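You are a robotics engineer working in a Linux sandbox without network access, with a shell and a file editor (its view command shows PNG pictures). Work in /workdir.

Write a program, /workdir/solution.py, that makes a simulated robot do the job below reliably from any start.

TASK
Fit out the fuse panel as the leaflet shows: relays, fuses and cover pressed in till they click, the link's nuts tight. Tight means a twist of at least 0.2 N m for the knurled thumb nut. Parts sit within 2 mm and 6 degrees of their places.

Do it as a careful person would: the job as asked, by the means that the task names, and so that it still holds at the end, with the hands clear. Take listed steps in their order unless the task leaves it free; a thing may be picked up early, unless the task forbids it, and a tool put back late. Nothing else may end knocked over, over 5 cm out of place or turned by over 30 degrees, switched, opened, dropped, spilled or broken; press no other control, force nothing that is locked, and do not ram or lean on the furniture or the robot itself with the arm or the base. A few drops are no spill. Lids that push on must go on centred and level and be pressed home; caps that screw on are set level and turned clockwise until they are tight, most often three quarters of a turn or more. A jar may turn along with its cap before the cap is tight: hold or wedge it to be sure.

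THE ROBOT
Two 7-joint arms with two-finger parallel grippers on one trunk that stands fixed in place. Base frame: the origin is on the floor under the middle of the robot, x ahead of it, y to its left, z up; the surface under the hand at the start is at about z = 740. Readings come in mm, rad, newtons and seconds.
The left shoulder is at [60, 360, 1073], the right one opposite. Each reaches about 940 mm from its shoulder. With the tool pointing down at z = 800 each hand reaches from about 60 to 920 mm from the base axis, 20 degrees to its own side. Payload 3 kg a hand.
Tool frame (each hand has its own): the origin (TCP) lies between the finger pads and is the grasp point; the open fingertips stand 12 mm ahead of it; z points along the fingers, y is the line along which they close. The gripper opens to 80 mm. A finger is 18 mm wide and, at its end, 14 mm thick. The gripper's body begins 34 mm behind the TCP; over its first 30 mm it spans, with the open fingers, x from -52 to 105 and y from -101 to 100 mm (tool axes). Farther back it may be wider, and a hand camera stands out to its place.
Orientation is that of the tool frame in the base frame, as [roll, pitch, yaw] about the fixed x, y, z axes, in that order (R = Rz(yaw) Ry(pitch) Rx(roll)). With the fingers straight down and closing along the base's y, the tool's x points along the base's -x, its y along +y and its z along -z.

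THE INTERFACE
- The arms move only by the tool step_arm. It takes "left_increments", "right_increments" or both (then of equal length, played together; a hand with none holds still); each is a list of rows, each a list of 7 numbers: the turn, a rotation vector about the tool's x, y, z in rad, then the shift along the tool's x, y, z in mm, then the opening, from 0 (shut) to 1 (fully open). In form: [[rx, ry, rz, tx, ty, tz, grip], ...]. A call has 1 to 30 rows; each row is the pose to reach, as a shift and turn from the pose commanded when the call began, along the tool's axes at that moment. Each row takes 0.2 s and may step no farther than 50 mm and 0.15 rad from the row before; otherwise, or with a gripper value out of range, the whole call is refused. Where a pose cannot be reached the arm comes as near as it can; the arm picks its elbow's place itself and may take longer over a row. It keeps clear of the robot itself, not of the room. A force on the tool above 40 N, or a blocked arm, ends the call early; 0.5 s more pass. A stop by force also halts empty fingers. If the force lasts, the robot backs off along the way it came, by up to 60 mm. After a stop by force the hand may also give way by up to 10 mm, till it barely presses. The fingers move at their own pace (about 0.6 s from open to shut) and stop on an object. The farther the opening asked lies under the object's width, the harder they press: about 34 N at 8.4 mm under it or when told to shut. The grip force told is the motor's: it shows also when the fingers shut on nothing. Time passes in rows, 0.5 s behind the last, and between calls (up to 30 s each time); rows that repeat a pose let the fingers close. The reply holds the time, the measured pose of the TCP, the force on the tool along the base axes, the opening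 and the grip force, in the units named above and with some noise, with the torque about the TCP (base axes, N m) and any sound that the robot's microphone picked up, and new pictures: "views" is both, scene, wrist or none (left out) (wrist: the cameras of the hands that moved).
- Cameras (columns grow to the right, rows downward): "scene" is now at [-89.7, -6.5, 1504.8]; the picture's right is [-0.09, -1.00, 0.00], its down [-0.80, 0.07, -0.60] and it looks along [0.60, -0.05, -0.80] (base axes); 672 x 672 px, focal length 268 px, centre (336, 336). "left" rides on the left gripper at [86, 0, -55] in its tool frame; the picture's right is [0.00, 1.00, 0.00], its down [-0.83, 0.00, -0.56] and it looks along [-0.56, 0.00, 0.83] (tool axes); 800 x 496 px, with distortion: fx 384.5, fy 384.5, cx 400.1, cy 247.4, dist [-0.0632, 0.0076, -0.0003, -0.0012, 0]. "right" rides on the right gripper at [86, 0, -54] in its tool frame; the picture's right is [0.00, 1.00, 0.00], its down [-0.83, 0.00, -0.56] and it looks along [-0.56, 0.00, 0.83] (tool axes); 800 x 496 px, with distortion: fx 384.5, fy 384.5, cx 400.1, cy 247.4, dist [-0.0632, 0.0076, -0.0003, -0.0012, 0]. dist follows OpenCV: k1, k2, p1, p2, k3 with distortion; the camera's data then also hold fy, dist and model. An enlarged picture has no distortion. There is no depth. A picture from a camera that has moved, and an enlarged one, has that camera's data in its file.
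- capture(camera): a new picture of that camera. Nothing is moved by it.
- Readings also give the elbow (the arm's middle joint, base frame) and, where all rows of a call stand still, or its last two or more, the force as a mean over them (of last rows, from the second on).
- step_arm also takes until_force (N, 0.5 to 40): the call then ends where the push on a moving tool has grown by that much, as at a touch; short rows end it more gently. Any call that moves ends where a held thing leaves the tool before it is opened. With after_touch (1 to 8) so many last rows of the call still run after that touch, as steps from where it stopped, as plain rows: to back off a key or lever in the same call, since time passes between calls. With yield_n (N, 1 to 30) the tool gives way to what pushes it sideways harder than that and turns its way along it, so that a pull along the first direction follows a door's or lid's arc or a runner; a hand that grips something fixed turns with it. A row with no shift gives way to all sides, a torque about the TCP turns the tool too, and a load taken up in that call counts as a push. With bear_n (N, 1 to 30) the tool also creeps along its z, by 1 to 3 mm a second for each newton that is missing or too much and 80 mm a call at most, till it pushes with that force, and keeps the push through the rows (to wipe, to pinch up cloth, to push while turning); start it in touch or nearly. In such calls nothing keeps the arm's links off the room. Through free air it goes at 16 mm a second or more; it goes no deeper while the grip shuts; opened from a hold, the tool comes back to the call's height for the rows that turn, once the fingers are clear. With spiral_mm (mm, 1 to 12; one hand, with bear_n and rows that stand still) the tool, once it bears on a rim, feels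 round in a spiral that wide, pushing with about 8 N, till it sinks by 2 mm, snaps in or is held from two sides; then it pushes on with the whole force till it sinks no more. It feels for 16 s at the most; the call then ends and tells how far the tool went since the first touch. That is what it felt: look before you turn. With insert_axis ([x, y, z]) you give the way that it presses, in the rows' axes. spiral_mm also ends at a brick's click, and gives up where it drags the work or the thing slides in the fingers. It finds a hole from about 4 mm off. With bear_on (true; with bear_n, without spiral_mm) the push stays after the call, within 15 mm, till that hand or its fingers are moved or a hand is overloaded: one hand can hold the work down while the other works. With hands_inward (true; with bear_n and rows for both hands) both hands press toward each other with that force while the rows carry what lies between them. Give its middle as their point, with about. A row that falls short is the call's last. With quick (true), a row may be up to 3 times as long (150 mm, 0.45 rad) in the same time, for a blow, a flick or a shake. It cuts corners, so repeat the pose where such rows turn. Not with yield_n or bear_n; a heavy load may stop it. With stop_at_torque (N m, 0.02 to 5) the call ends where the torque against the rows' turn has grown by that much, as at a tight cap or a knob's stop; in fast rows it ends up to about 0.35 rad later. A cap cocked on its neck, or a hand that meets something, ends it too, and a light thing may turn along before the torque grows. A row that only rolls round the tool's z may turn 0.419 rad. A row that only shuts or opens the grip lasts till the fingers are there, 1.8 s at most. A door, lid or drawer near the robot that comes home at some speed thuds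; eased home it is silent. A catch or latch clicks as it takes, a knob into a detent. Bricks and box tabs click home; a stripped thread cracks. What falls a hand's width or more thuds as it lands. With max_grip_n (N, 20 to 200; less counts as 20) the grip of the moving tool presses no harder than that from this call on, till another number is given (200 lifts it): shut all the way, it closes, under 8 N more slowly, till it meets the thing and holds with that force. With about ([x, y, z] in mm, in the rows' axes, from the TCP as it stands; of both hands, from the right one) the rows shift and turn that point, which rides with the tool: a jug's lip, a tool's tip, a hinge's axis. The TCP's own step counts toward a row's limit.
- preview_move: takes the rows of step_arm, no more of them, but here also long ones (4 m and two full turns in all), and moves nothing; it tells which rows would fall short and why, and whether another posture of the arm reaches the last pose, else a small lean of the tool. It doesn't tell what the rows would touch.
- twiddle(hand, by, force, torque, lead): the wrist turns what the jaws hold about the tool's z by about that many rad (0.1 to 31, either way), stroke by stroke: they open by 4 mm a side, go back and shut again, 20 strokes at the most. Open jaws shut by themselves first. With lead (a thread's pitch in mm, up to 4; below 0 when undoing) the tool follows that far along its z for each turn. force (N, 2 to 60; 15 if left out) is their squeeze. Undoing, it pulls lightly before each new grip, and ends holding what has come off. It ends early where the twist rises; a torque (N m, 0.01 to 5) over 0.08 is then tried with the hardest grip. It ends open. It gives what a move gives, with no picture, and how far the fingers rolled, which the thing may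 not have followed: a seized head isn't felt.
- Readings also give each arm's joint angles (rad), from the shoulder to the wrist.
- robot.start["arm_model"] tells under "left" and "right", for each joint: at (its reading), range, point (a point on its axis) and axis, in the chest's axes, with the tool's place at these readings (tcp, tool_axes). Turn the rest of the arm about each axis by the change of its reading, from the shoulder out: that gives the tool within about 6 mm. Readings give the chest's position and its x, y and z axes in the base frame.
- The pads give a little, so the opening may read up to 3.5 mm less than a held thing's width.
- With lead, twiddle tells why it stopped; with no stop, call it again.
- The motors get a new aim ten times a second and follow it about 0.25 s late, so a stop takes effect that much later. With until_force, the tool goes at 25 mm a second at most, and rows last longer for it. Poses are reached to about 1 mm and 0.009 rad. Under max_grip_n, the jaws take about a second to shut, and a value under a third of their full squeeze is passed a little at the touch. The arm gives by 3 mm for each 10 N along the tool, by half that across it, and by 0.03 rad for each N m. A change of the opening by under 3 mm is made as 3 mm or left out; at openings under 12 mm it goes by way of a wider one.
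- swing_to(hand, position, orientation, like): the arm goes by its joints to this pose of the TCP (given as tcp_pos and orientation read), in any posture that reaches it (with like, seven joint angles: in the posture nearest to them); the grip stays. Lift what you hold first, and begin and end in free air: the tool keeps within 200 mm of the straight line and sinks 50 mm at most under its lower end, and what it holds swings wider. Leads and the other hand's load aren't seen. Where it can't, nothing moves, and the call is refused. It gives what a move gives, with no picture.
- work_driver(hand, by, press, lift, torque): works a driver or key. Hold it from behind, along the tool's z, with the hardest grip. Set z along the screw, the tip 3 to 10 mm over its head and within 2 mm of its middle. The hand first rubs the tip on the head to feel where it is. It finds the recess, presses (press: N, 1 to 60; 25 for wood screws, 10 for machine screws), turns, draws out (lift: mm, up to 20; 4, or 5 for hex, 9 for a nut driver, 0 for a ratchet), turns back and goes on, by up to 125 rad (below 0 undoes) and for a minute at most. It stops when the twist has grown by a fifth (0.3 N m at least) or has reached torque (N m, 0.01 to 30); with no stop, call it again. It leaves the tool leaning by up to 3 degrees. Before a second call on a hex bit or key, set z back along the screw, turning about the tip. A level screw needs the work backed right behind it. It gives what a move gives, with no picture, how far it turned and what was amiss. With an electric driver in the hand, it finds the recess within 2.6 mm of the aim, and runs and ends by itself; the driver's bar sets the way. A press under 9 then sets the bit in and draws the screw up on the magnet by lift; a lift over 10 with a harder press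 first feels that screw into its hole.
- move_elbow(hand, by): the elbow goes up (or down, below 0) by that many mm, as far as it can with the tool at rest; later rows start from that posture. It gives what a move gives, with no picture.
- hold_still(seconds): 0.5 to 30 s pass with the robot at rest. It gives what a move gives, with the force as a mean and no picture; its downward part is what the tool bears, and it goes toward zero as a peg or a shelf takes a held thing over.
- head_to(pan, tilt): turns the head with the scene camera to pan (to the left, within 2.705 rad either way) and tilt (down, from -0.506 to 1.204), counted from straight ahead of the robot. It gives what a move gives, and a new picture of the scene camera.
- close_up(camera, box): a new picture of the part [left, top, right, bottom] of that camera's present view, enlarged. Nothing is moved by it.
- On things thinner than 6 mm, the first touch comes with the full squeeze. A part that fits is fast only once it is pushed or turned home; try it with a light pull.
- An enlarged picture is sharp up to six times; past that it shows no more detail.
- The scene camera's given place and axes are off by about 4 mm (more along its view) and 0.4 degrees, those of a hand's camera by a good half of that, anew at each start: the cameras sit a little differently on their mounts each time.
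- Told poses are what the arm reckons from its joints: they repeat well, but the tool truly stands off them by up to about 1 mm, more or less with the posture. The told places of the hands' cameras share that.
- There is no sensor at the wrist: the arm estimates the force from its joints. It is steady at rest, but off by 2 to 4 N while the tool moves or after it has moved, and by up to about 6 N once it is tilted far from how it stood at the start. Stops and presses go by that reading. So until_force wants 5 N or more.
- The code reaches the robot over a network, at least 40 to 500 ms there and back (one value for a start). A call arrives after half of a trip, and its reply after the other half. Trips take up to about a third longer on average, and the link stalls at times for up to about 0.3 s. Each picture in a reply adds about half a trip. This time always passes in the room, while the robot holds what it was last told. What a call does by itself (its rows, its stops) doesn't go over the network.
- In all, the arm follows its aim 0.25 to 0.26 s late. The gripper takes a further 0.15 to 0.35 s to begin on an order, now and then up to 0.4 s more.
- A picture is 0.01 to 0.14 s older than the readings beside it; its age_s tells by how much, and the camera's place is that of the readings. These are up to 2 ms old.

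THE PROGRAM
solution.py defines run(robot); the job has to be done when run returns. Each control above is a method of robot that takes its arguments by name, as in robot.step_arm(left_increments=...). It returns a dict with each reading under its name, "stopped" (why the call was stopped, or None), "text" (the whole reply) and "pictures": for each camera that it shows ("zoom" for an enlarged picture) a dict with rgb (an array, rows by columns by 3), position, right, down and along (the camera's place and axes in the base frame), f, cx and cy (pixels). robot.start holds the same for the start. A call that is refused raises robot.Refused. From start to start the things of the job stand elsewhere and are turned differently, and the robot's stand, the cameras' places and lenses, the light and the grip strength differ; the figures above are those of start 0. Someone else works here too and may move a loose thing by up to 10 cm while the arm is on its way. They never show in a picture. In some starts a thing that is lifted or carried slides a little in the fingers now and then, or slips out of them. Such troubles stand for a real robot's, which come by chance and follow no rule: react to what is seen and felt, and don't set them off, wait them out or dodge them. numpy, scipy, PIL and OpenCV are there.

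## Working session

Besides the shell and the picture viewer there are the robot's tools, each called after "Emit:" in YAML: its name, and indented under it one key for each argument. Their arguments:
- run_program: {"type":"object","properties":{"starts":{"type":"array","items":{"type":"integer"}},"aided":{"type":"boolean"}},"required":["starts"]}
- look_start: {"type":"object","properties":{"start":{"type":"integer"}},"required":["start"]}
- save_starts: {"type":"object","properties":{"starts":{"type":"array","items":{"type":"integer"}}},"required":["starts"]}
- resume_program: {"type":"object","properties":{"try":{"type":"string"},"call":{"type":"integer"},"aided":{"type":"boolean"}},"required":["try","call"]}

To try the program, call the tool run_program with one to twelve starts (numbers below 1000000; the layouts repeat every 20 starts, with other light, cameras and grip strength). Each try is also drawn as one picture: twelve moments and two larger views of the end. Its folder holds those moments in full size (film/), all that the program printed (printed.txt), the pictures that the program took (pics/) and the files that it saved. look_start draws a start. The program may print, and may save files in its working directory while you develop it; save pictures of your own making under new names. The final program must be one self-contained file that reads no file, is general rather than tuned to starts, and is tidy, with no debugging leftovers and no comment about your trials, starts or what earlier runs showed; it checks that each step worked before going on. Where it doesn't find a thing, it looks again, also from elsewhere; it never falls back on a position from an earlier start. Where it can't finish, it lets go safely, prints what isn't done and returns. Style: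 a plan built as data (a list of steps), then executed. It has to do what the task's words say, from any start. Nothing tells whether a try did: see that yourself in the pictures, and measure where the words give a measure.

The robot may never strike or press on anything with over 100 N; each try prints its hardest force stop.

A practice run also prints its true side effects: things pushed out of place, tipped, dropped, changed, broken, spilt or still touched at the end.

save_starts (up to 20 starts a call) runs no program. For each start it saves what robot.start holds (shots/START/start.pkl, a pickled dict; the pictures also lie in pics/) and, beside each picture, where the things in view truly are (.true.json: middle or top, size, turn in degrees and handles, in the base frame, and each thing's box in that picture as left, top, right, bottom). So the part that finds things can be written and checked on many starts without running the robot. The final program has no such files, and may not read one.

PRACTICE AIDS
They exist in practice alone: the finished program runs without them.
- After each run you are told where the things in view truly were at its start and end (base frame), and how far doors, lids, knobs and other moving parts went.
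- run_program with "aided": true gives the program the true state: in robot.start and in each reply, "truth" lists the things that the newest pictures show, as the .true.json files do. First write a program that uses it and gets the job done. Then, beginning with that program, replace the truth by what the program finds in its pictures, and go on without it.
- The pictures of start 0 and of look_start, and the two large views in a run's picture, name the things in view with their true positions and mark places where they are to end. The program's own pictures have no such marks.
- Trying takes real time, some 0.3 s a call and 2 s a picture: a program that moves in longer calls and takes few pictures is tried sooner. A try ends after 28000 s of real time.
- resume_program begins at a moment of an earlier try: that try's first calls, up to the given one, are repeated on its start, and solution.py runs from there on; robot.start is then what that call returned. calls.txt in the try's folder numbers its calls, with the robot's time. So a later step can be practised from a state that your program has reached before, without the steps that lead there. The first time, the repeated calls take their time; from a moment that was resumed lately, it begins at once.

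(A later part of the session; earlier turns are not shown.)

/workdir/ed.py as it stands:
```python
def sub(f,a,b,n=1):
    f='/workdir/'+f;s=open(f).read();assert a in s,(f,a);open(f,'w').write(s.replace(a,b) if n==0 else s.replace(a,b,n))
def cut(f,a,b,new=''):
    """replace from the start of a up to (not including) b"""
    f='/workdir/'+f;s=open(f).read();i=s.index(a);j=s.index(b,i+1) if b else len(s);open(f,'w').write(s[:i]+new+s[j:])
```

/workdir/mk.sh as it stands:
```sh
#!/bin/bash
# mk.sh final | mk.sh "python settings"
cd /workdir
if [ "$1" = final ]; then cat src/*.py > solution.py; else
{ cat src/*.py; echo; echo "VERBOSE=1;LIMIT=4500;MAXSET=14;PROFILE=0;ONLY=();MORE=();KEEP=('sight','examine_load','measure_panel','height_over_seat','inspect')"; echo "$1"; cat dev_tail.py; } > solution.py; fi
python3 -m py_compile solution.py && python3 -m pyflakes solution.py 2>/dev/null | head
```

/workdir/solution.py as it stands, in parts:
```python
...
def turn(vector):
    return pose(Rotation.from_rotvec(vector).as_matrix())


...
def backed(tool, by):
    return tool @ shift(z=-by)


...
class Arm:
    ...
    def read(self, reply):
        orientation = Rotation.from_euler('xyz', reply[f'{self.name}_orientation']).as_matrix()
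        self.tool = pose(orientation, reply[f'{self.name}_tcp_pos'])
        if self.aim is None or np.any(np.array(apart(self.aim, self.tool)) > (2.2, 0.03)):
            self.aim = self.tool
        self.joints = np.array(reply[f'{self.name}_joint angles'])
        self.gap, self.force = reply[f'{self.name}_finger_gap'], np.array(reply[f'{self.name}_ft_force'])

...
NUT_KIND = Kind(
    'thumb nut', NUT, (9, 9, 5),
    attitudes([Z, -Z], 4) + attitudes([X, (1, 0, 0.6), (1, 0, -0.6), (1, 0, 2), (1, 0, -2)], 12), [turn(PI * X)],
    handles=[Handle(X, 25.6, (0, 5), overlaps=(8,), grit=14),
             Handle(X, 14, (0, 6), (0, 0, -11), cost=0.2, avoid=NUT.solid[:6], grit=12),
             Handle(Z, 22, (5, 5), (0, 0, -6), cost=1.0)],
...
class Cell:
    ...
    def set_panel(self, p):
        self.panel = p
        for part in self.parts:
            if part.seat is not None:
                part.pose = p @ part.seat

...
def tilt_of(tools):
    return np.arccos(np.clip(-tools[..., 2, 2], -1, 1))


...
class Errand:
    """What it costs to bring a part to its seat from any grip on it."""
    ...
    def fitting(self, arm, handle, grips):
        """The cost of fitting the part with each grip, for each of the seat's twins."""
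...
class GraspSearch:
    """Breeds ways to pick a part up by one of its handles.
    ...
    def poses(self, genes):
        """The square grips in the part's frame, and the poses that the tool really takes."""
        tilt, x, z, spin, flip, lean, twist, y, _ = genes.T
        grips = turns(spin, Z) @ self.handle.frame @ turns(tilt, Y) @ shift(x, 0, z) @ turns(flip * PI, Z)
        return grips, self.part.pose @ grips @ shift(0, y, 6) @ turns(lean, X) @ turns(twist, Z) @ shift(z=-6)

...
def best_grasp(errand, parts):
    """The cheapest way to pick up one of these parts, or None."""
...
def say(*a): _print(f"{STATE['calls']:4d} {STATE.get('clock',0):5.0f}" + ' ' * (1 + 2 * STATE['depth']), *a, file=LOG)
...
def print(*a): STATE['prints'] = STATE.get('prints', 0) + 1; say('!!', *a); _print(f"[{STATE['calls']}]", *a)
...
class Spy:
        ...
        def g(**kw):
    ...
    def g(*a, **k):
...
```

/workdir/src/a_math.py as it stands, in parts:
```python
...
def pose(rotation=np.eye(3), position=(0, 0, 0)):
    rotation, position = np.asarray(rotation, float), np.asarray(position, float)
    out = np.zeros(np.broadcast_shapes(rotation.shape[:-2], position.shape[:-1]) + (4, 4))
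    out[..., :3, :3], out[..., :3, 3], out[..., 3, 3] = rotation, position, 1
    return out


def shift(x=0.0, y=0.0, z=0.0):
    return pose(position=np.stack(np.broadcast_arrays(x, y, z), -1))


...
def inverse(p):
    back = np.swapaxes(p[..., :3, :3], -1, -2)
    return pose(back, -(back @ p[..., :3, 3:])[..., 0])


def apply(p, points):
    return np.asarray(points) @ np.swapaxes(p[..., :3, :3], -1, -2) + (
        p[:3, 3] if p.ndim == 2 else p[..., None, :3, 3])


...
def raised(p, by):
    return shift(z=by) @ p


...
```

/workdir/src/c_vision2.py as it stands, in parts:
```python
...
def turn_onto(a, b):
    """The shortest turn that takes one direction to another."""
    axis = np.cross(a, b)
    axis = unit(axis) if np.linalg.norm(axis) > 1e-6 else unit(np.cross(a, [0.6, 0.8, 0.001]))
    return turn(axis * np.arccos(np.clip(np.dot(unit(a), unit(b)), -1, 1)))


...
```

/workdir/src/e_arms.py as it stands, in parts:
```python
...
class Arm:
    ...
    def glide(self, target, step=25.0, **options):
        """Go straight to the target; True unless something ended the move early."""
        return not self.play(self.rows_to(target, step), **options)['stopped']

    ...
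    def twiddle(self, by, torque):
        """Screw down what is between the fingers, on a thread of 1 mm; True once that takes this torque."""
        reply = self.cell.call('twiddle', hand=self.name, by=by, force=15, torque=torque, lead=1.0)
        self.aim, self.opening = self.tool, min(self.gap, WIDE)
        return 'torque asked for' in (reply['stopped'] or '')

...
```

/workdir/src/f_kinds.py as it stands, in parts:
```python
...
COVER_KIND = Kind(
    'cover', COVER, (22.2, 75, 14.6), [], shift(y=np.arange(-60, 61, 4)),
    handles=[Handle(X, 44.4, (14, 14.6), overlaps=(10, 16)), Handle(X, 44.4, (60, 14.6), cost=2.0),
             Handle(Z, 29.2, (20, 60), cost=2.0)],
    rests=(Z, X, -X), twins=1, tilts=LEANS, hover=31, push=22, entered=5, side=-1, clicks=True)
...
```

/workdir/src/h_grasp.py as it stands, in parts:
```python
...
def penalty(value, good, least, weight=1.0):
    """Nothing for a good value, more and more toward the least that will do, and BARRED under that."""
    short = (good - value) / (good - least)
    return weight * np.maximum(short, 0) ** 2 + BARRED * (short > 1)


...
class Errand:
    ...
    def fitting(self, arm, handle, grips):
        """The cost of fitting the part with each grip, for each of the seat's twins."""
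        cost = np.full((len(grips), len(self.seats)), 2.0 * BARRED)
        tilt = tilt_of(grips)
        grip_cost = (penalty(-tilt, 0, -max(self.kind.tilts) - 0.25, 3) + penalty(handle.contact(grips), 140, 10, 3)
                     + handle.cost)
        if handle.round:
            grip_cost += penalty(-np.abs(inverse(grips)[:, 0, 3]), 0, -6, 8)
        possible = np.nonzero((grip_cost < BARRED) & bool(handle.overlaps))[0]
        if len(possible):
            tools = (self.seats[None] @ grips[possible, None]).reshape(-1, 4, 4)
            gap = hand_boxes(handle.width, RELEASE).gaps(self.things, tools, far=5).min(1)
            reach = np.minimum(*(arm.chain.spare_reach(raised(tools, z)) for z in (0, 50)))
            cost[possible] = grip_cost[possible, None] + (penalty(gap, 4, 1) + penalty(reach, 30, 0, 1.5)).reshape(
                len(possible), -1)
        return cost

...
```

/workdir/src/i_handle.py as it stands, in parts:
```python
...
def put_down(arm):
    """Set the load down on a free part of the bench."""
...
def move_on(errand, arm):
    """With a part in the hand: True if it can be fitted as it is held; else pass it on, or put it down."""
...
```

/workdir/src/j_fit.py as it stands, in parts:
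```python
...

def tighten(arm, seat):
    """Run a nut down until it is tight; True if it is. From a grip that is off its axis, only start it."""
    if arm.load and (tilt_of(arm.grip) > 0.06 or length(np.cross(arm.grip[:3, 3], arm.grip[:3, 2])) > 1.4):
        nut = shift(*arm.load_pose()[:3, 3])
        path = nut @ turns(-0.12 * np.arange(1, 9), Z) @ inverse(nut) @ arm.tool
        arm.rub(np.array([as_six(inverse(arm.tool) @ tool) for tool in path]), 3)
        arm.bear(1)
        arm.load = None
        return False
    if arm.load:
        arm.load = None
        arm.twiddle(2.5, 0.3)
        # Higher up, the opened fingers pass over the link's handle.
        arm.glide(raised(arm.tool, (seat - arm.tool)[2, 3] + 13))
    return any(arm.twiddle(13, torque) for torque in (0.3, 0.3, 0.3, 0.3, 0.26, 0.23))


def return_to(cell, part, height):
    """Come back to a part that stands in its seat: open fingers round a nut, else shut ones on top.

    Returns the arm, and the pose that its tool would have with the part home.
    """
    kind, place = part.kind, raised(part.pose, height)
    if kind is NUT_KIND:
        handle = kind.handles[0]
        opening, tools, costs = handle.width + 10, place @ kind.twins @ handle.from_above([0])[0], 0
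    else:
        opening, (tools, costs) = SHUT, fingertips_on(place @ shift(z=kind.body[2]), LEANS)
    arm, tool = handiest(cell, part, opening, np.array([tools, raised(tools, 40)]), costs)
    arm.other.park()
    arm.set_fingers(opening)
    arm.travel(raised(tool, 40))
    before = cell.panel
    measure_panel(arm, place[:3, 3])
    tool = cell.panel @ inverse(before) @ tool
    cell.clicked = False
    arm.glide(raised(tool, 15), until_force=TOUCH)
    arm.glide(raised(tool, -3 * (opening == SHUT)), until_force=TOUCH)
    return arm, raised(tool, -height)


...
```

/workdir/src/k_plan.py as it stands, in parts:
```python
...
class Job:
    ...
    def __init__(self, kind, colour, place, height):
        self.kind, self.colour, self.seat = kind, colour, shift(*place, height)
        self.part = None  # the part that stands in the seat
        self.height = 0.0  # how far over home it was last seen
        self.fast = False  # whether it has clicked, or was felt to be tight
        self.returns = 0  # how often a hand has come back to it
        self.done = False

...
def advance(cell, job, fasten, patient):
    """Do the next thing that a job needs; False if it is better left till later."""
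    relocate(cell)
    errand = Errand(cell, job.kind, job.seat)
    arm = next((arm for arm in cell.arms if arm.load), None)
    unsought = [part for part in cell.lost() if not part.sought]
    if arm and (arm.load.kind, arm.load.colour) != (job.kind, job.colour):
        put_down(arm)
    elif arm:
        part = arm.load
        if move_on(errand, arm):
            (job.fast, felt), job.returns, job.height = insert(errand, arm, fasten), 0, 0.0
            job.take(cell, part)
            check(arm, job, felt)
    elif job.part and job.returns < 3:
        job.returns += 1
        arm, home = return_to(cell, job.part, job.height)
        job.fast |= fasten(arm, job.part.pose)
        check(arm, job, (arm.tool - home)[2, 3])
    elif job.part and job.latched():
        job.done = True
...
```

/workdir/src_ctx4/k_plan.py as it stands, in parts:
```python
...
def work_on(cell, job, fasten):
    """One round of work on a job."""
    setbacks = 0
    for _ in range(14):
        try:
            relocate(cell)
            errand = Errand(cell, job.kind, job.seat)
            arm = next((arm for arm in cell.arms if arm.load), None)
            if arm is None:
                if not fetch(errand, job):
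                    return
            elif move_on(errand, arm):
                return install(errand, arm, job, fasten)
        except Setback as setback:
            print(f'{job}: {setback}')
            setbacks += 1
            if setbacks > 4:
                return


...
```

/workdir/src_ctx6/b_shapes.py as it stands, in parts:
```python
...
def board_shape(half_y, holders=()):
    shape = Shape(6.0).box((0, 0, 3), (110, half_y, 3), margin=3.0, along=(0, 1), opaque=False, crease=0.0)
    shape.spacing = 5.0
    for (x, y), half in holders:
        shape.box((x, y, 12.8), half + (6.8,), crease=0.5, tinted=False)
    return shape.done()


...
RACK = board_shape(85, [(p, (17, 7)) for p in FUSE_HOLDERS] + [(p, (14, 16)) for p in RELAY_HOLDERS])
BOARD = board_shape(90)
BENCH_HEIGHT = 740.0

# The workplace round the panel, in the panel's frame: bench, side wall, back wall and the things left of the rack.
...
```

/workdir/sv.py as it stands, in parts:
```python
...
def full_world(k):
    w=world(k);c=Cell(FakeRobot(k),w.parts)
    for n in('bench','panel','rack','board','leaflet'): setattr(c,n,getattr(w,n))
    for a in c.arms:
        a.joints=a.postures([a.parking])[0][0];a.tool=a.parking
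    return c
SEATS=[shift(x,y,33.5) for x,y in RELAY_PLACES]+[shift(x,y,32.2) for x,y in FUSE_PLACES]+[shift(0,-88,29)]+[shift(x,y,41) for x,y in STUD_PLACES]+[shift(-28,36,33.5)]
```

```bash
cd /workdir && python3 - <<'E'
from ed import *
f='src/h_grasp.py'
sub(f,'''            grip_cost += penalty(-np.abs(inverse(grips)[:, 0, 3]), 0, -6, 8)
''','''            grip_cost += penalty(-np.abs(inverse(grips)[:, 0, 3]), 0, -6, 8)
        if self.kind is COVER_KIND:  # one of its ends has to be in the camera's view, or a slide would go unseen
            ends = apply(inverse(grips @ arm.camera.mount), COVER_ENDS)
            grip_cost += penalty(-(np.abs(ends[..., 1]) / np.maximum(ends[..., 2], 1)).min(1), -0.4, -0.6)
''')
sub('src/b_shapes.py',"BOARD = board_shape(90)\n","BOARD = board_shape(90)\nCOVER_ENDS = np.array([(0, 75, 14.6), (0, -75, 14.6)])\n")
f='src/j_fit.py'
cut(f,'def tighten(','def return_to(','''def tighten(arm, seat):
    """Run a nut down until it is tight; True if it is."""
    if arm.load:
        arm.load = None
        arm.twiddle(2.5, 0.3)
        # Now that the thread has caught, go on upright and higher up, where the fingers pass over the link's handle.
        upright = turn_onto(arm.tool[:3, 2], -Z) @ pose(arm.tool[:3, :3])
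        arm.glide(raised(shift(*seat[:3, 3]), 13) @ upright)
    return any(arm.twiddle(13, torque) for torque in (0.3, 0.3, 0.3, 0.3, 0.26, 0.23))


''')
f='src/k_plan.py'
sub(f,"        self.returns = 0  #","        self.tries = 0  # how often the part in the hand has been offered to the seat\n        self.returns = 0  #")
sub(f,'''    if arm and (arm.load.kind, arm.load.colour) != (job.kind, job.colour):
        put_down(arm)
''','''    if arm is None:
        job.tries = 0
    if arm and (job.tries > 1 or (arm.load.kind, arm.load.colour) != (job.kind, job.colour)):
        job.tries = 0
        put_down(arm)
''')
sub(f,'''        if move_on(errand, arm):
''','''        if move_on(errand, arm):
            job.tries += 1
''')
E
export OMP_NUM_THREADS=1 OPENBLAS_NUM_THREADS=1; cat t15.py | head -20; cat t9.py | head -20
```

```text
exec(open('sv.py').read())
for k in map(int,sys.argv[1:]):
    d=survey(k);c=world(k);cover=c.parts[12];cover.pose=None;c.moved=set();t=time.process_time();pics=d['right']+d['mid']
    c.pick_out_cover(cover,pics,ZONES[-1]);T=true_of(d,'cover')[0]
    if cover.pose is None: print(k,'MISSING');continue
    s=[fit(COVER,cover.pose@shift(y=y),pics,c.screens(but=cover),windows=COARSE[2:])[0].support for y in (0,-30,-10,10,30)]
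    print(k,(cover.pose[:3,3]-T['centre']).round(1),round((np.degrees(heading(cover.pose))-90-T['yaw']+180)%360-180,1) if 'yaw' in T else list(T),np.round(s,2),f'{time.process_time()-t:.0f}s');sys.stdout.flush()
exec(open('sv.py').read())
import resource
def go(k,only=None):
    c=full_world(k);t=time.process_time();out=[]
    for i,(part,seat) in enumerate(zip(c.parts,SEATS)):
        if part.pose is None: out.append('lost');continue
        if only is None or i in only:
          e=Errand(c,part.kind,seat);g=best_grasp(e,[part])
          if g is None: out.append(f'NONE({i}:{part})')
          else:
            s=GraspSearch(e,g.arm,part,g.handle);gr,_=s.poses(g.genes[None]);on=e.onward(g.arm,g.handle,gr)[0];di=e.fitting(g.arm,g.handle,gr).min()
            o,w=s.room(g.tool[None],np.array([g.opening]))
            out.append(f"{i}:{g.arm.name[0]}{part.kind.handles.index(g.handle)}{'D' if di==on else 'H' if on<DETOUR_COST else 'x' if on<LONG_DETOUR_COST else 'XX'}{on:.1f}+{g.cost-on:.1f}"+(f"[gap{o[0]:.1f}/{w[0]:.1f} a{g.handle.contact(inverse(part.pose)@g.tool):.0f} t{tilt_of(g.tool):.1f} l{length(g.genes[5:7]):.2f}]" if g.cost-on>3 else ''))
        part.seat=seat;c.set_panel(c.panel)
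    print(k,*out,f'{time.process_time()-t:.0f}s',resource.getrusage(0).ru_maxrss//1024,'MB');sys.stdout.flush()
if sys.argv[1]=='p':
    import cProfile,pstats
    cProfile.run('go(8)','/tmp/prof9');pstats.Stats('/tmp/prof9').sort_stats('cumtime').print_stats(30)
else:
    for k in map(int,sys.argv[1:]): go(k)
```

```bash
cd /workdir && cat > t19.py <<'E'
exec(open('sv.py').read())
for k in map(int,sys.argv[1:]):
    c=full_world(k)
    for p,s in zip(c.parts[:12],SEATS): p.seat=s
    c.set_panel(c.panel);part=c.parts[12];e=Errand(c,part.kind,SEATS[12]);g=best_grasp(e,[part])
    if g is None: print(k,'NONE',end=' | ');continue
    gr=GraspSearch(e,g.arm,part,g.handle).poses(g.genes[None])[0]
    print(k,g.arm.name[0],'h%d'%part.kind.handles.index(g.handle),'c%.1f'%g.cost,'fit%.1f'%e.fitting(g.arm,g.handle,gr).min(),'x%.0f'%inverse(gr[0])[0,3],'t%.2f'%tilt_of(gr[0]),end=' | ');sys.stdout.flush()
E
export OMP_NUM_THREADS=1 OPENBLAS_NUM_THREADS=1; python3 t19.py 0 1 2 3 4 5 6 7 8 9 > /tmp/a1 & python3 t19.py 10 11 12 13 14 15 16 17 18 19 > /tmp/a2; wait; cat /tmp/a1 /tmp/a2; echo
./mk.sh "LIMIT=2500;MAXSET=6;ONLY=(9,10,11)"; cat >> solution.py <<'E'

_close_in = close_in
def close_in(arm, part, handle, target):
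    if part.kind is NUT_KIND and handle is NUT_KIND.handles[0] and part.pose is not None and part.pose[2, 2] > 0.98:
        r = np.random.default_rng()
        t, x = r.choice([0, 0.1, 0.15, 0.2]) * r.choice([-1, 1]), r.choice([0, 2, 3]) * r.choice([-1, 1])
        say('PERTURB', t, x)
        target = target @ shift(z=5) @ turn(t * Y) @ shift(x, 0, -5)
        arm.glide(backed(target, 35))
    return _close_in(arm, part, handle, target)
E
```

```text
0 r h0 c0.1 fit0.0 x-4 t0.00 | 1 r h0 c0.1 fit0.0 x-9 t0.02 | 2 r h0 c0.0 fit0.0 x-12 t0.00 | 3 r h0 c0.1 fit0.0 x-9 t0.01 | 4 r h0 c0.0 fit0.0 x-6 t0.01 | 5 r h0 c0.1 fit0.0 x-1 t0.01 | 6 r h0 c0.0 fit0.0 x-1 t0.01 | 7 r h0 c1.8 fit200.0 x6 t2.91 | 8 r h0 c0.1 fit0.0 x-1 t0.01 | 9 r h0 c0.1 fit0.0 x-12 t0.06 | 10 r h0 c0.0 fit0.0 x-9 t0.00 | 11 r h0 c0.0 fit0.0 x-12 t0.00 | 12 r h0 c0.1 fit0.0 x-1 t0.00 | 13 r h0 c0.0 fit0.0 x-10 t0.05 | 14 r h0 c0.0 fit0.0 x-4 t0.00 | 15 r h0 c0.0 fit0.0 x-9 t0.03 | 16 r h0 c0.1 fit0.0 x-5 t0.00 | 17 r h0 c0.0 fit0.0 x-4 t0.00 | 18 r h0 c0.0 fit0.0 x-6 t0.00 | 19 r h1 c6.5 fit200.0 x-50 t0.07 | 
```

Emit:
run_program:
  starts: [40,42,44,45,47,48,49,51,54,57]
  aided: true

```text
start 40: the program ran to its end; ended at 656 s after 155 calls; force stops 1, the hardest at 40 N; side effects: none; picture: runs/024_start40/film.png
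truly, at the start (base frame, mm): copper battery link middle [517.0, -287.0, 752.0], turned -106.0 degrees; black plug-in relay middle [742.0, 30.0, 752.0], turned 131.0 degrees; blue plug-in relay middle [505.0, 130.0, 758.0], turned -51.0 degrees; grey plug-in relay middle [716.0, 177.0, 758.0], turned -164.0 degrees; green blade fuse middle [642.0, 65.0, 750.0], turned -95.0 degrees; yellow blade fuse middle [497.0, 194.0, 750.0], turned 180.0 degrees; red blade fuse middle [620.0, 203.0, 764.0], turned -90.0 degrees; yellow blade fuse middle [655.0, 130.0, 750.0], turned 63.0 degrees; orange blade fuse middle [550.0, 153.0, 764.0], turned -90.0 degrees; green blade fuse middle [643.0, 236.0, 750.0], turned 101.0 degrees; knurled thumb nut middle [494.0, -423.0, 757.0], turned -173.0 degrees; knurled thumb nut middle [591.0, -319.0, 757.0], turned 115.0 degrees; clear fuse cover middle [689.0, -405.0, 761.0], turned -53.0 degrees; fuse panel plate middle [630.0, -90.0, 755.0], turned -90.0 degrees; link parts board middle [600.0, -376.0, 743.0], turned -89.0 degrees; fuse rack board middle [610.0, 153.0, 750.0], turned -90.0 degrees
truly, at the end (base frame, mm): copper battery link middle [628.0, -171.0, 767.0], turned 89.0 degrees; black plug-in relay middle [742.0, 30.0, 752.0], turned 131.0 degrees; blue plug-in relay middle [505.0, 130.0, 758.0], turned -51.0 degrees; grey plug-in relay middle [716.0, 177.0, 758.0], turned -164.0 degrees; green blade fuse middle [642.0, 65.0, 750.0], turned -95.0 degrees; yellow blade fuse middle [497.0, 194.0, 750.0], turned 180.0 degrees; red blade fuse middle [620.0, 203.0, 764.0], turned -90.0 degrees; yellow blade fuse middle [655.0, 130.0, 750.0], turned 63.0 degrees; orange blade fuse middle [550.0, 153.0, 764.0],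 turned -90.0 degrees; green blade fuse middle [643.0, 236.0, 750.0], turned 101.0 degrees; knurled thumb nut middle [598.0, -171.0, 775.0], turned -167.0 degrees; knurled thumb nut middle [658.0, -172.0, 775.0], turned 113.0 degrees; clear fuse cover middle [689.0, -405.0, 761.0], turned -53.0 degrees
[155] The panel is fitted out.
real1217 cpu117 329MB clock656 calls155 pics66

start 42: the program ran to its end; ended at 602 s after 139 calls; force stops 0; side effects: none; picture: runs/024_start42/film.png
truly, at the start (base frame, mm): copper battery link middle [483.0, -285.0, 752.0], turned -116.0 degrees; black plug-in relay middle [692.0, 188.0, 752.0], turned 112.0 degrees; blue plug-in relay middle [622.0, 262.0, 753.0], turned -48.0 degrees; grey plug-in relay middle [692.0, 27.0, 752.0], turned 79.0 degrees; green blade fuse middle [571.0, 64.0, 750.0], turned -90.0 degrees; yellow blade fuse middle [448.0, 236.0, 750.0], turned 169.0 degrees; red blade fuse middle [570.0, 203.0, 764.0], turned -90.0 degrees; yellow blade fuse middle [560.0, 125.0, 750.0], turned 4.0 degrees; orange blade fuse middle [515.0, 235.0, 750.0], turned 94.0 degrees; green blade fuse middle [511.0, 77.0, 750.0], turned -97.0 degrees; knurled thumb nut middle [456.0, -400.0, 757.0], turned -110.0 degrees; knurled thumb nut middle [574.0, -401.0, 757.0], turned 62.0 degrees; clear fuse cover middle [638.0, -294.0, 761.0], turned 172.0 degrees; link parts board middle [564.0, -364.0, 743.0], turned -88.0 degrees; fuse rack board middle [560.0, 153.0, 750.0], turned -90.0 degrees; fuse panel plate middle [580.0, -90.0, 755.0], turned -90.0 degrees
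truly, at the end (base frame, mm): copper battery link middle [581.0, -179.0, 767.0], turned -89.0 degrees; black plug-in relay middle [692.0, 188.0, 752.0], turned 112.0 degrees; blue plug-in relay middle [622.0, 262.0, 753.0], turned -48.0 degrees; grey plug-in relay middle [692.0, 27.0, 752.0], turned 79.0 degrees; green blade fuse middle [571.0, 64.0, 750.0], turned -90.0 degrees; yellow blade fuse middle [448.0, 236.0, 750.0], turned 169.0 degrees; red blade fuse middle [570.0, 203.0, 764.0], turned -90.0 degrees; yellow blade fuse middle [560.0, 125.0, 750.0], turned 4.0 degrees; orange blade fuse middle [515.0, 235.0, 750.0], turned 94.0 degrees; green blade fuse middle [511.0, 77.0, 750.0], turned -97.0 degrees; knurled thumb nut middle [551.0, -179.0, 775.0], turned 1.0 degrees; knurled thumb nut middle [611.0, -179.0, 775.0], turned 124.0 degrees; clear fuse cover middle [638.0, -295.0, 761.0], turned 172.0 degrees
[139] The panel is fitted out.
real1109 cpu102 328MB clock602 calls139 pics62

start 44: the program ran to its end; ended at 635 s after 152 calls; force stops 0; side effects: none; picture: runs/024_start44/film.png
truly, at the start (base frame, mm): copper battery link middle [477.0, -397.0, 752.0], turned -14.0 degrees; black plug-in relay middle [578.0, 6.0, 755.0], turned 85.0 degrees; blue plug-in relay middle [610.0, 204.0, 755.0], turned -107.0 degrees; grey plug-in relay middle [705.0, 115.0, 752.0], turned -161.0 degrees; green blade fuse middle [520.0, 31.0, 750.0], turned -138.0 degrees; yellow blade fuse middle [397.0, 187.0, 750.0], turned 174.0 degrees; red blade fuse middle [520.0, 153.0, 764.0], turned -90.0 degrees; yellow blade fuse middle [411.0, 35.0, 750.0], turned 174.0 degrees; orange blade fuse middle [450.0, 103.0, 764.0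], turned -90.0 degrees; green blade fuse middle [453.0, 16.0, 750.0], turned -90.0 degrees; knurled thumb nut middle [422.0, -456.0, 757.0], turned 76.0 degrees; knurled thumb nut middle [393.0, -246.0, 751.0], turned 170.0 degrees; clear fuse cover middle [608.0, -440.0, 760.0], turned 20.0 degrees; fuse rack board middle [510.0, 103.0, 750.0], turned -90.0 degrees; link parts board middle [494.0, -405.0, 743.0], turned -95.0 degrees; fuse panel plate middle [530.0, -140.0, 755.0], turned -90.0 degrees
truly, at the end (base frame, mm): copper battery link middle [528.0, -229.0, 767.0], turned -90.0 degrees; black plug-in relay middle [578.0, 6.0, 755.0], turned 85.0 degrees; blue plug-in relay middle [610.0, 204.0, 755.0], turned -107.0 degrees; grey plug-in relay middle [705.0, 115.0, 752.0], turned -161.0 degrees; green blade fuse middle [520.0, 31.0, 750.0], turned -138.0 degrees; yellow blade fuse middle [397.0, 187.0, 750.0], turned 174.0 degrees; red blade fuse middle [520.0, 153.0, 764.0], turned -90.0 degrees; yellow blade fuse middle [411.0, 35.0, 750.0], turned 174.0 degrees; orange blade fuse middle [450.0, 103.0, 764.0], turned -90.0 degrees; green blade fuse middle [453.0, 16.0, 750.0], turned -90.0 degrees; knurled thumb nut middle [559.0, -229.0, 775.0], turned 56.0 degrees; knurled thumb nut middle [499.0, -228.0, 775.0], turned -131.0 degrees; clear fuse cover middle [608.0, -440.0, 760.0], turned 20.0 degrees
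[152] The panel is fitted out.
real1107 cpu104 327MB clock635 calls152 pics65

start 45: the program ran to its end; ended at 595 s after 136 calls; force stops 0; side effects: none; picture: runs/024_start45/film.png
truly, at the start (base frame, mm): copper battery link middle [591.0, -307.0, 752.0], turned -9.0 degrees; black plug-in relay middle [856.0, 109.0, 752.0], turned 72.0 degrees; blue plug-in relay middle [631.0, 260.0, 752.0], turned 75.0 degrees; grey plug-in relay middle [884.0, 179.0, 752.0], turned 70.0 degrees; green blade fuse middle [721.0, 64.0, 746.0], turned -90.0 degrees; yellow blade fuse middle [607.0, 207.0, 750.0], turned 166.0 degrees; red blade fuse middle [720.0, 203.0, 764.0], turned -90.0 degrees; yellow blade fuse middle [697.0, 124.0, 750.0], turned -165.0 degrees; orange blade fuse middle [650.0, 153.0, 764.0], turned -90.0 degrees; green blade fuse middle [763.0, 57.0, 748.0], turned -90.0 degrees; knurled thumb nut middle [645.0, -371.0, 757.0], turned 82.0 degrees; knurled thumb nut middle [590.0, -425.0, 757.0], turned -77.0 degrees; clear fuse cover middle [814.0, -404.0, 760.0], turned 15.0 degrees; fuse rack board middle [710.0, 153.0, 750.0], turned -90.0 degrees; link parts board middle [690.0, -363.0, 743.0], turned -81.0 degrees; fuse panel plate middle [730.0, -90.0, 755.0], turned -90.0 degrees
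truly, at the end (base frame, mm): copper battery link middle [729.0, -179.0, 767.0], turned -90.0 degrees; black plug-in relay middle [856.0, 109.0, 752.0], turned 72.0 degrees; blue plug-in relay middle [631.0, 260.0, 752.0], turned 75.0 degrees; grey plug-in relay middle [884.0, 179.0, 752.0], turned 70.0 degrees; green blade fuse middle [721.0, 64.0, 746.0], turned -90.0 degrees; yellow blade fuse middle [607.0, 207.0, 750.0], turned 166.0 degrees; red blade fuse middle [720.0, 203.0, 764.0], turned -90.0 degrees; yellow blade fuse middle [697.0, 124.0, 750.0], turned -165.0 degrees; orange blade fuse middle [650.0, 153.0, 764.0], turned -90.0 degrees; green blade fuse middle [763.0, 57.0, 748.0], turned -90.0 degrees; knurled thumb nut middle [700.0, -179.0, 775.0], turned -55.0 degrees; knurled thumb nut middle [760.0, -179.0, 775.0], turned 139.0 degrees; clear fuse cover middle [814.0, -404.0, 760.0], turned 15.0 degrees
[136] The panel is fitted out.
real1074 cpu104 328MB clock595 calls136 pics62

start 47: the program ran to its end; ended at 688 s after 197 calls; force stops 0; side effects: none; picture: runs/024_start47/film.png
truly, at the start (base frame, mm): copper battery link middle [735.0, -283.0, 752.0], turned 140.0 degrees; black plug-in relay middle [851.0, 74.0, 752.0], turned -31.0 degrees; blue plug-in relay middle [782.0, 201.0, 766.0], turned -92.0 degrees; grey plug-in relay middle [853.0, 192.0, 752.0], turned 64.0 degrees; green blade fuse middle [632.0, 60.0, 750.0], turned -92.0 degrees; yellow blade fuse middle [644.0, 196.0, 764.0], turned -92.0 degrees; red blade fuse middle [714.0, 193.0, 764.0], turned -92.0 degrees; yellow blade fuse middle [742.0, 86.0, 750.0], turned 75.0 degrees; orange blade fuse middle [603.0, 200.0, 750.0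], turned 172.0 degrees; green blade fuse middle [624.0, 120.0, 750.0], turned -82.0 degrees; knurled thumb nut middle [599.0, -307.0, 757.0], turned -105.0 degrees; knurled thumb nut middle [637.0, -384.0, 757.0], turned 80.0 degrees; clear fuse cover middle [774.0, -406.0, 761.0], turned -106.0 degrees; link parts board middle [704.0, -366.0, 743.0], turned -81.0 degrees; fuse rack board middle [702.0, 144.0, 750.0], turned -92.0 degrees; fuse panel plate middle [730.0, -90.0, 755.0], turned -90.0 degrees
truly, at the end (base frame, mm): copper battery link middle [727.0, -178.0, 767.0], turned 89.0 degrees; black plug-in relay middle [851.0, 74.0, 752.0], turned -31.0 degrees; blue plug-in relay middle [782.0, 201.0, 766.0], turned -92.0 degrees; grey plug-in relay middle [853.0, 192.0, 752.0], turned 64.0 degrees; green blade fuse middle [632.0, 60.0, 750.0], turned -92.0 degrees; yellow blade fuse middle [644.0, 196.0, 764.0], turned -92.0 degrees; red blade fuse middle [714.0, 193.0, 764.0], turned -92.0 degrees; yellow blade fuse middle [742.0, 86.0, 750.0], turned 75.0 degrees; orange blade fuse middle [603.0, 200.0, 750.0], turned 172.0 degrees; green blade fuse middle [624.0, 120.0, 750.0], turned -82.0 degrees; knurled thumb nut middle [698.0, -179.0, 775.0], turned -37.0 degrees; knurled thumb nut middle [758.0, -179.0, 775.0], turned 143.0 degrees; clear fuse cover middle [774.0, -406.0, 761.0], turned -106.0 degrees
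[110] black thumb nut at (30, -88) on the panel: the part is not in its seat
[197] The panel is fitted out.
real1255 cpu123 333MB clock688 calls197 pics81

start 48: the program ran to its end; ended at 669 s after 140 calls; force stops 0; side effects: none; picture: runs/024_start48/film.png
truly, at the start (base frame, mm): copper battery link middle [440.0, -354.0, 750.0], turned 14.0 degrees; black plug-in relay middle [682.0, 77.0, 754.0], turned 105.0 degrees; blue plug-in relay middle [427.0, 145.0, 753.0], turned 48.0 degrees; grey plug-in relay middle [703.0, 166.0, 752.0], turned -66.0 degrees; green blade fuse middle [604.0, 133.0, 750.0], turned -165.0 degrees; yellow blade fuse middle [491.0, 243.0, 749.0], turned 91.0 degrees; red blade fuse middle [570.0, 203.0, 764.0], turned -90.0 degrees; yellow blade fuse middle [562.0, 63.0, 750.0], turned -89.0 degrees; orange blade fuse middle [516.0, 175.0, 750.0], turned 178.0 degrees; green blade fuse middle [537.0, 104.0, 750.0], turned 63.0 degrees; knurled thumb nut middle [492.0, -415.0, 757.0], turned -118.0 degrees; knurled thumb nut middle [573.0, -403.0, 757.0], turned 137.0 degrees; clear fuse cover middle [693.0, -402.0, 759.0], turned 146.0 degrees; link parts board middle [560.0, -345.0, 743.0], turned -90.0 degrees; fuse panel plate middle [580.0, -90.0, 755.0], turned -90.0 degrees; fuse rack board middle [560.0, 153.0, 750.0], turned -90.0 degrees
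truly, at the end (base frame, mm): copper battery link middle [573.0, -178.0, 767.0], turned -91.0 degrees; black plug-in relay middle [682.0, 77.0, 754.0], turned 105.0 degrees; blue plug-in relay middle [427.0, 145.0, 753.0], turned 48.0 degrees; grey plug-in relay middle [703.0, 166.0, 752.0], turned -66.0 degrees; green blade fuse middle [604.0, 133.0, 750.0], turned -165.0 degrees; yellow blade fuse middle [491.0, 243.0, 749.0], turned 91.0 degrees; red blade fuse middle [570.0, 203.0, 764.0], turned -90.0 degrees; yellow blade fuse middle [562.0, 63.0, 750.0], turned -89.0 degrees; orange blade fuse middle [516.0, 175.0, 750.0], turned 178.0 degrees; green blade fuse middle [537.0, 104.0, 750.0], turned 63.0 degrees; knurled thumb nut middle [544.0, -177.0, 775.0], turned -44.0 degrees; knurled thumb nut middle [604.0, -179.0, 775.0], turned 168.0 degrees; clear fuse cover middle [693.0, -402.0, 759.0], turned 146.0 degrees
[140] The panel is fitted out.
real1197 cpu117 333MB clock669 calls140 pics62

start 49: the program ran to its end; ended at 748 s after 197 calls; force stops 1, the hardest at 40 N; side effects: none; picture: runs/024_start49/film.png
truly, at the start (base frame, mm): copper battery link middle [597.0, -279.0, 752.0], turned -4.0 degrees; black plug-in relay middle [841.0, 101.0, 753.0], turned -108.0 degrees; blue plug-in relay middle [788.0, 213.0, 766.0], turned -90.0 degrees; grey plug-in relay middle [846.0, 27.0, 752.0], turned 96.0 degrees; green blade fuse middle [743.0, 135.0, 750.0], turned -68.0 degrees; yellow blade fuse middle [650.0, 203.0, 764.0], turned -90.0 degrees; red blade fuse middle [720.0, 203.0, 764.0], turned -90.0 degrees; yellow blade fuse middle [641.0, 68.0, 751.0], turned -90.0 degrees; orange blade fuse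 middle [604.0, 146.0, 750.0], turned -171.0 degrees; green blade fuse middle [593.0, 104.0, 746.0], turned 180.0 degrees; knurled thumb nut middle [595.0, -416.0, 757.0], turned -65.0 degrees; knurled thumb nut middle [738.0, -224.0, 755.0], turned -28.0 degrees; clear fuse cover middle [838.0, -377.0, 759.0], turned 26.0 degrees; fuse rack board middle [710.0, 153.0, 750.0], turned -90.0 degrees; fuse panel plate middle [730.0, -90.0, 755.0], turned -90.0 degrees; link parts board middle [700.0, -340.0, 743.0], turned -92.0 degrees
truly, at the end (base frame, mm): copper battery link middle [724.0, -167.0, 767.0], turned -92.0 degrees; black plug-in relay middle [841.0, 101.0, 753.0], turned -108.0 degrees; blue plug-in relay middle [788.0, 213.0, 766.0], turned -90.0 degrees; grey plug-in relay middle [846.0, 27.0, 752.0], turned 96.0 degrees; green blade fuse middle [743.0, 135.0, 750.0], turned -68.0 degrees; yellow blade fuse middle [650.0, 203.0, 764.0], turned -90.0 degrees; red blade fuse middle [720.0, 203.0, 764.0], turned -90.0 degrees; yellow blade fuse middle [641.0, 68.0, 751.0], turned -90.0 degrees; orange blade fuse middle [604.0, 146.0, 750.0], turned -171.0 degrees; green blade fuse middle [593.0, 104.0, 746.0], turned 180.0 degrees; knurled thumb nut middle [754.0, -168.0, 775.0], turned -155.0 degrees; knurled thumb nut middle [694.0, -166.0, 775.0], turned 15.0 degrees; clear fuse cover middle [838.0, -377.0, 759.0], turned 26.0 degrees
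[127] black thumb nut at (-30, -88) on the panel: the black thumb nut or its surroundings have been moved
[197] The panel is fitted out.
real1436 cpu140 334MB clock748 calls197 pics77

start 51: the program ran to its end; ended at 611 s after 138 calls; force stops 0; side effects: none; picture: runs/024_start51/film.png
truly, at the start (base frame, mm): copper battery link middle [503.0, -300.0, 752.0], turned 137.0 degrees; black plug-in relay middle [731.0, 84.0, 756.0], turned 8.0 degrees; blue plug-in relay middle [688.0, 213.0, 766.0], turned -90.0 degrees; grey plug-in relay middle [726.0, 148.0, 757.0], turned 39.0 degrees; green blade fuse middle [659.0, 138.0, 750.0], turned 89.0 degrees; yellow blade fuse middle [509.0, 228.0, 750.0], turned 125.0 degrees; red blade fuse middle [620.0, 203.0, 764.0], turned -90.0 degrees; yellow blade fuse middle [592.0, 128.0, 750.0], turned -176.0 degrees; orange blade fuse middle [530.0, 176.0, 750.0], turned 15.0 degrees; green blade fuse middle [518.0, 113.0, 750.0], turned 75.0 degrees; knurled thumb nut middle [576.0, -282.0, 757.0], turned 149.0 degrees; knurled thumb nut middle [543.0, -444.0, 757.0], turned 176.0 degrees; clear fuse cover middle [674.0, -333.0, 761.0], turned 85.0 degrees; fuse rack board middle [610.0, 153.0, 750.0], turned -90.0 degrees; blue workshop t-shirt middle [778.0, 408.0, 784.0], its own corners (two of the hem, then the upper outer ends) [[872.0, 416.0, 744.0], [768.0, 389.0, 742.0], [858.0, 537.0, 752.0], [847.0, 348.0, 741.0]], the middle of its top edge [667.0, 440.0, 744.0], 12% lying open; link parts board middle [619.0, -369.0, 743.0], turned -88.0 degrees
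truly, at the end (base frame, mm): copper battery link middle [628.0, -179.0, 767.0], turned -91.0 degrees; black plug-in relay middle [731.0, 84.0, 756.0], turned 8.0 degrees; blue plug-in relay middle [688.0, 213.0, 766.0], turned -90.0 degrees; grey plug-in relay middle [726.0, 148.0, 757.0], turned 39.0 degrees; green blade fuse middle [659.0, 138.0, 750.0], turned 89.0 degrees; yellow blade fuse middle [509.0, 228.0, 750.0], turned 125.0 degrees; red blade fuse middle [620.0, 203.0, 764.0], turned -90.0 degrees; yellow blade fuse middle [592.0, 128.0, 750.0], turned -176.0 degrees; orange blade fuse middle [530.0, 176.0, 750.0], turned 15.0 degrees; green blade fuse middle [518.0, 113.0, 750.0], turned 75.0 degrees; knurled thumb nut middle [658.0, -179.0, 775.0], turned -23.0 degrees; knurled thumb nut middle [598.0, -178.0, 775.0], turned -142.0 degrees; clear fuse cover middle [674.0, -333.0, 761.0], turned 85.0 degrees
[138] The panel is fitted out.
real1155 cpu104 326MB clock611 calls138 pics62

start 54: the program ran to its end; ended at 585 s after 136 calls; force stops 0; side effects: none; picture: runs/024_start54/film.png
truly, at the start (base frame, mm): copper battery link middle [542.0, -257.0, 750.0], turned -32.0 degrees; black plug-in relay middle [839.0, 139.0, 752.0], turned -106.0 degrees; blue plug-in relay middle [741.0, 249.0, 756.0], turned 134.0 degrees; grey plug-in relay middle [797.0, 157.0, 752.0], turned -120.0 degrees; green blade fuse middle [656.0, 244.0, 749.0], turned 90.0 degrees; yellow blade fuse middle [610.0, 178.0, 750.0], turned -89.0 degrees; red blade fuse middle [670.0, 203.0, 764.0], turned -90.0 degrees; yellow blade fuse middle [706.0, 151.0, 750.0], turned 70.0 degrees; orange blade fuse middle [537.0, 198.0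, 747.0], turned -180.0 degrees; green blade fuse middle [557.0, 90.0, 750.0], turned 153.0 degrees; knurled thumb nut middle [553.0, -337.0, 757.0], turned 147.0 degrees; knurled thumb nut middle [760.0, -433.0, 757.0], turned -139.0 degrees; clear fuse cover middle [762.0, -319.0, 761.0], turned 57.0 degrees; link parts board middle [660.0, -345.0, 743.0], turned -90.0 degrees; fuse rack board middle [660.0, 153.0, 750.0], turned -90.0 degrees; fuse panel plate middle [680.0, -90.0, 755.0], turned -90.0 degrees
truly, at the end (base frame, mm): copper battery link middle [677.0, -178.0, 767.0], turned -91.0 degrees; black plug-in relay middle [839.0, 139.0, 752.0], turned -106.0 degrees; blue plug-in relay middle [741.0, 249.0, 756.0], turned 134.0 degrees; grey plug-in relay middle [797.0, 157.0, 752.0], turned -120.0 degrees; green blade fuse middle [656.0, 244.0, 749.0], turned 90.0 degrees; yellow blade fuse middle [610.0, 178.0, 750.0], turned -89.0 degrees; red blade fuse middle [670.0, 203.0, 764.0], turned -90.0 degrees; yellow blade fuse middle [706.0, 151.0, 750.0], turned 70.0 degrees; orange blade fuse middle [537.0, 198.0, 747.0], turned -180.0 degrees; green blade fuse middle [557.0, 90.0, 750.0], turned 153.0 degrees; knurled thumb nut middle [708.0, -179.0, 775.0], turned 89.0 degrees; knurled thumb nut middle [648.0, -178.0, 775.0], turned -51.0 degrees; clear fuse cover middle [762.0, -319.0, 761.0], turned 57.0 degrees
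[136] The panel is fitted out.
real1081 cpu102 339MB clock585 calls136 pics62

start 57: the program ran to its end; ended at 724 s after 200 calls; force stops 0; side effects: none; picture: runs/024_start57/film.png
truly, at the start (base frame, mm): copper battery link middle [459.0, -361.0, 752.0], turned -107.0 degrees; black plug-in relay middle [708.0, 57.0, 752.0], turned -42.0 degrees; blue plug-in relay middle [508.0, 73.0, 758.0], turned 94.0 degrees; grey plug-in relay middle [705.0, 108.0, 752.0], turned -137.0 degrees; green blade fuse middle [524.0, 221.0, 750.0], turned 124.0 degrees; yellow blade fuse middle [454.0, 205.0, 750.0], turned -170.0 degrees; red blade fuse middle [570.0, 203.0, 764.0], turned -90.0 degrees; yellow blade fuse middle [547.0, 76.0, 750.0], turned -76.0 degrees; orange blade fuse middle [445.0, 153.0, 749.0], turned -1.0 degrees; green blade fuse middle [447.0, 95.0, 750.0], turned 166.0 degrees; knurled thumb nut middle [470.0, -423.0, 757.0], turned -158.0 degrees; knurled thumb nut middle [540.0, -348.0, 757.0], turned -135.0 degrees; clear fuse cover middle [653.0, -323.0, 761.0], turned 101.0 degrees; fuse rack board middle [560.0, 153.0, 750.0], turned -90.0 degrees; link parts board middle [571.0, -348.0, 743.0], turned -89.0 degrees; blue workshop t-shirt middle [728.0, 408.0, 784.0], its own corners (two of the hem, then the upper outer ends) [[822.0, 416.0, 744.0], [718.0, 389.0, 742.0], [808.0, 537.0, 752.0], [797.0, 348.0, 741.0]], the middle of its top edge [617.0, 440.0, 744.0], 12% lying open
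truly, at the end (base frame, mm): copper battery link middle [581.0, -179.0, 767.0], turned 90.0 degrees; black plug-in relay middle [708.0, 57.0, 752.0], turned -42.0 degrees; blue plug-in relay middle [508.0, 73.0, 758.0], turned 94.0 degrees; grey plug-in relay middle [705.0, 108.0, 752.0], turned -137.0 degrees; green blade fuse middle [524.0, 221.0, 750.0], turned 124.0 degrees; yellow blade fuse middle [454.0, 205.0, 750.0], turned -170.0 degrees; red blade fuse middle [570.0, 203.0, 764.0], turned -90.0 degrees; yellow blade fuse middle [547.0, 76.0, 750.0], turned -76.0 degrees; orange blade fuse middle [445.0, 153.0, 749.0], turned -1.0 degrees; green blade fuse middle [447.0, 95.0, 750.0], turned 166.0 degrees; knurled thumb nut middle [551.0, -180.0, 775.0], turned -64.0 degrees; knurled thumb nut middle [611.0, -179.0, 775.0], turned -141.0 degrees; clear fuse cover middle [652.0, -323.0, 761.0], turned 101.0 degrees
[147] black thumb nut at (-30, -88) on the panel: the part is not in its seat
[200] The panel is fitted out.
real1291 cpu136 329MB clock724 calls200 pics80
```

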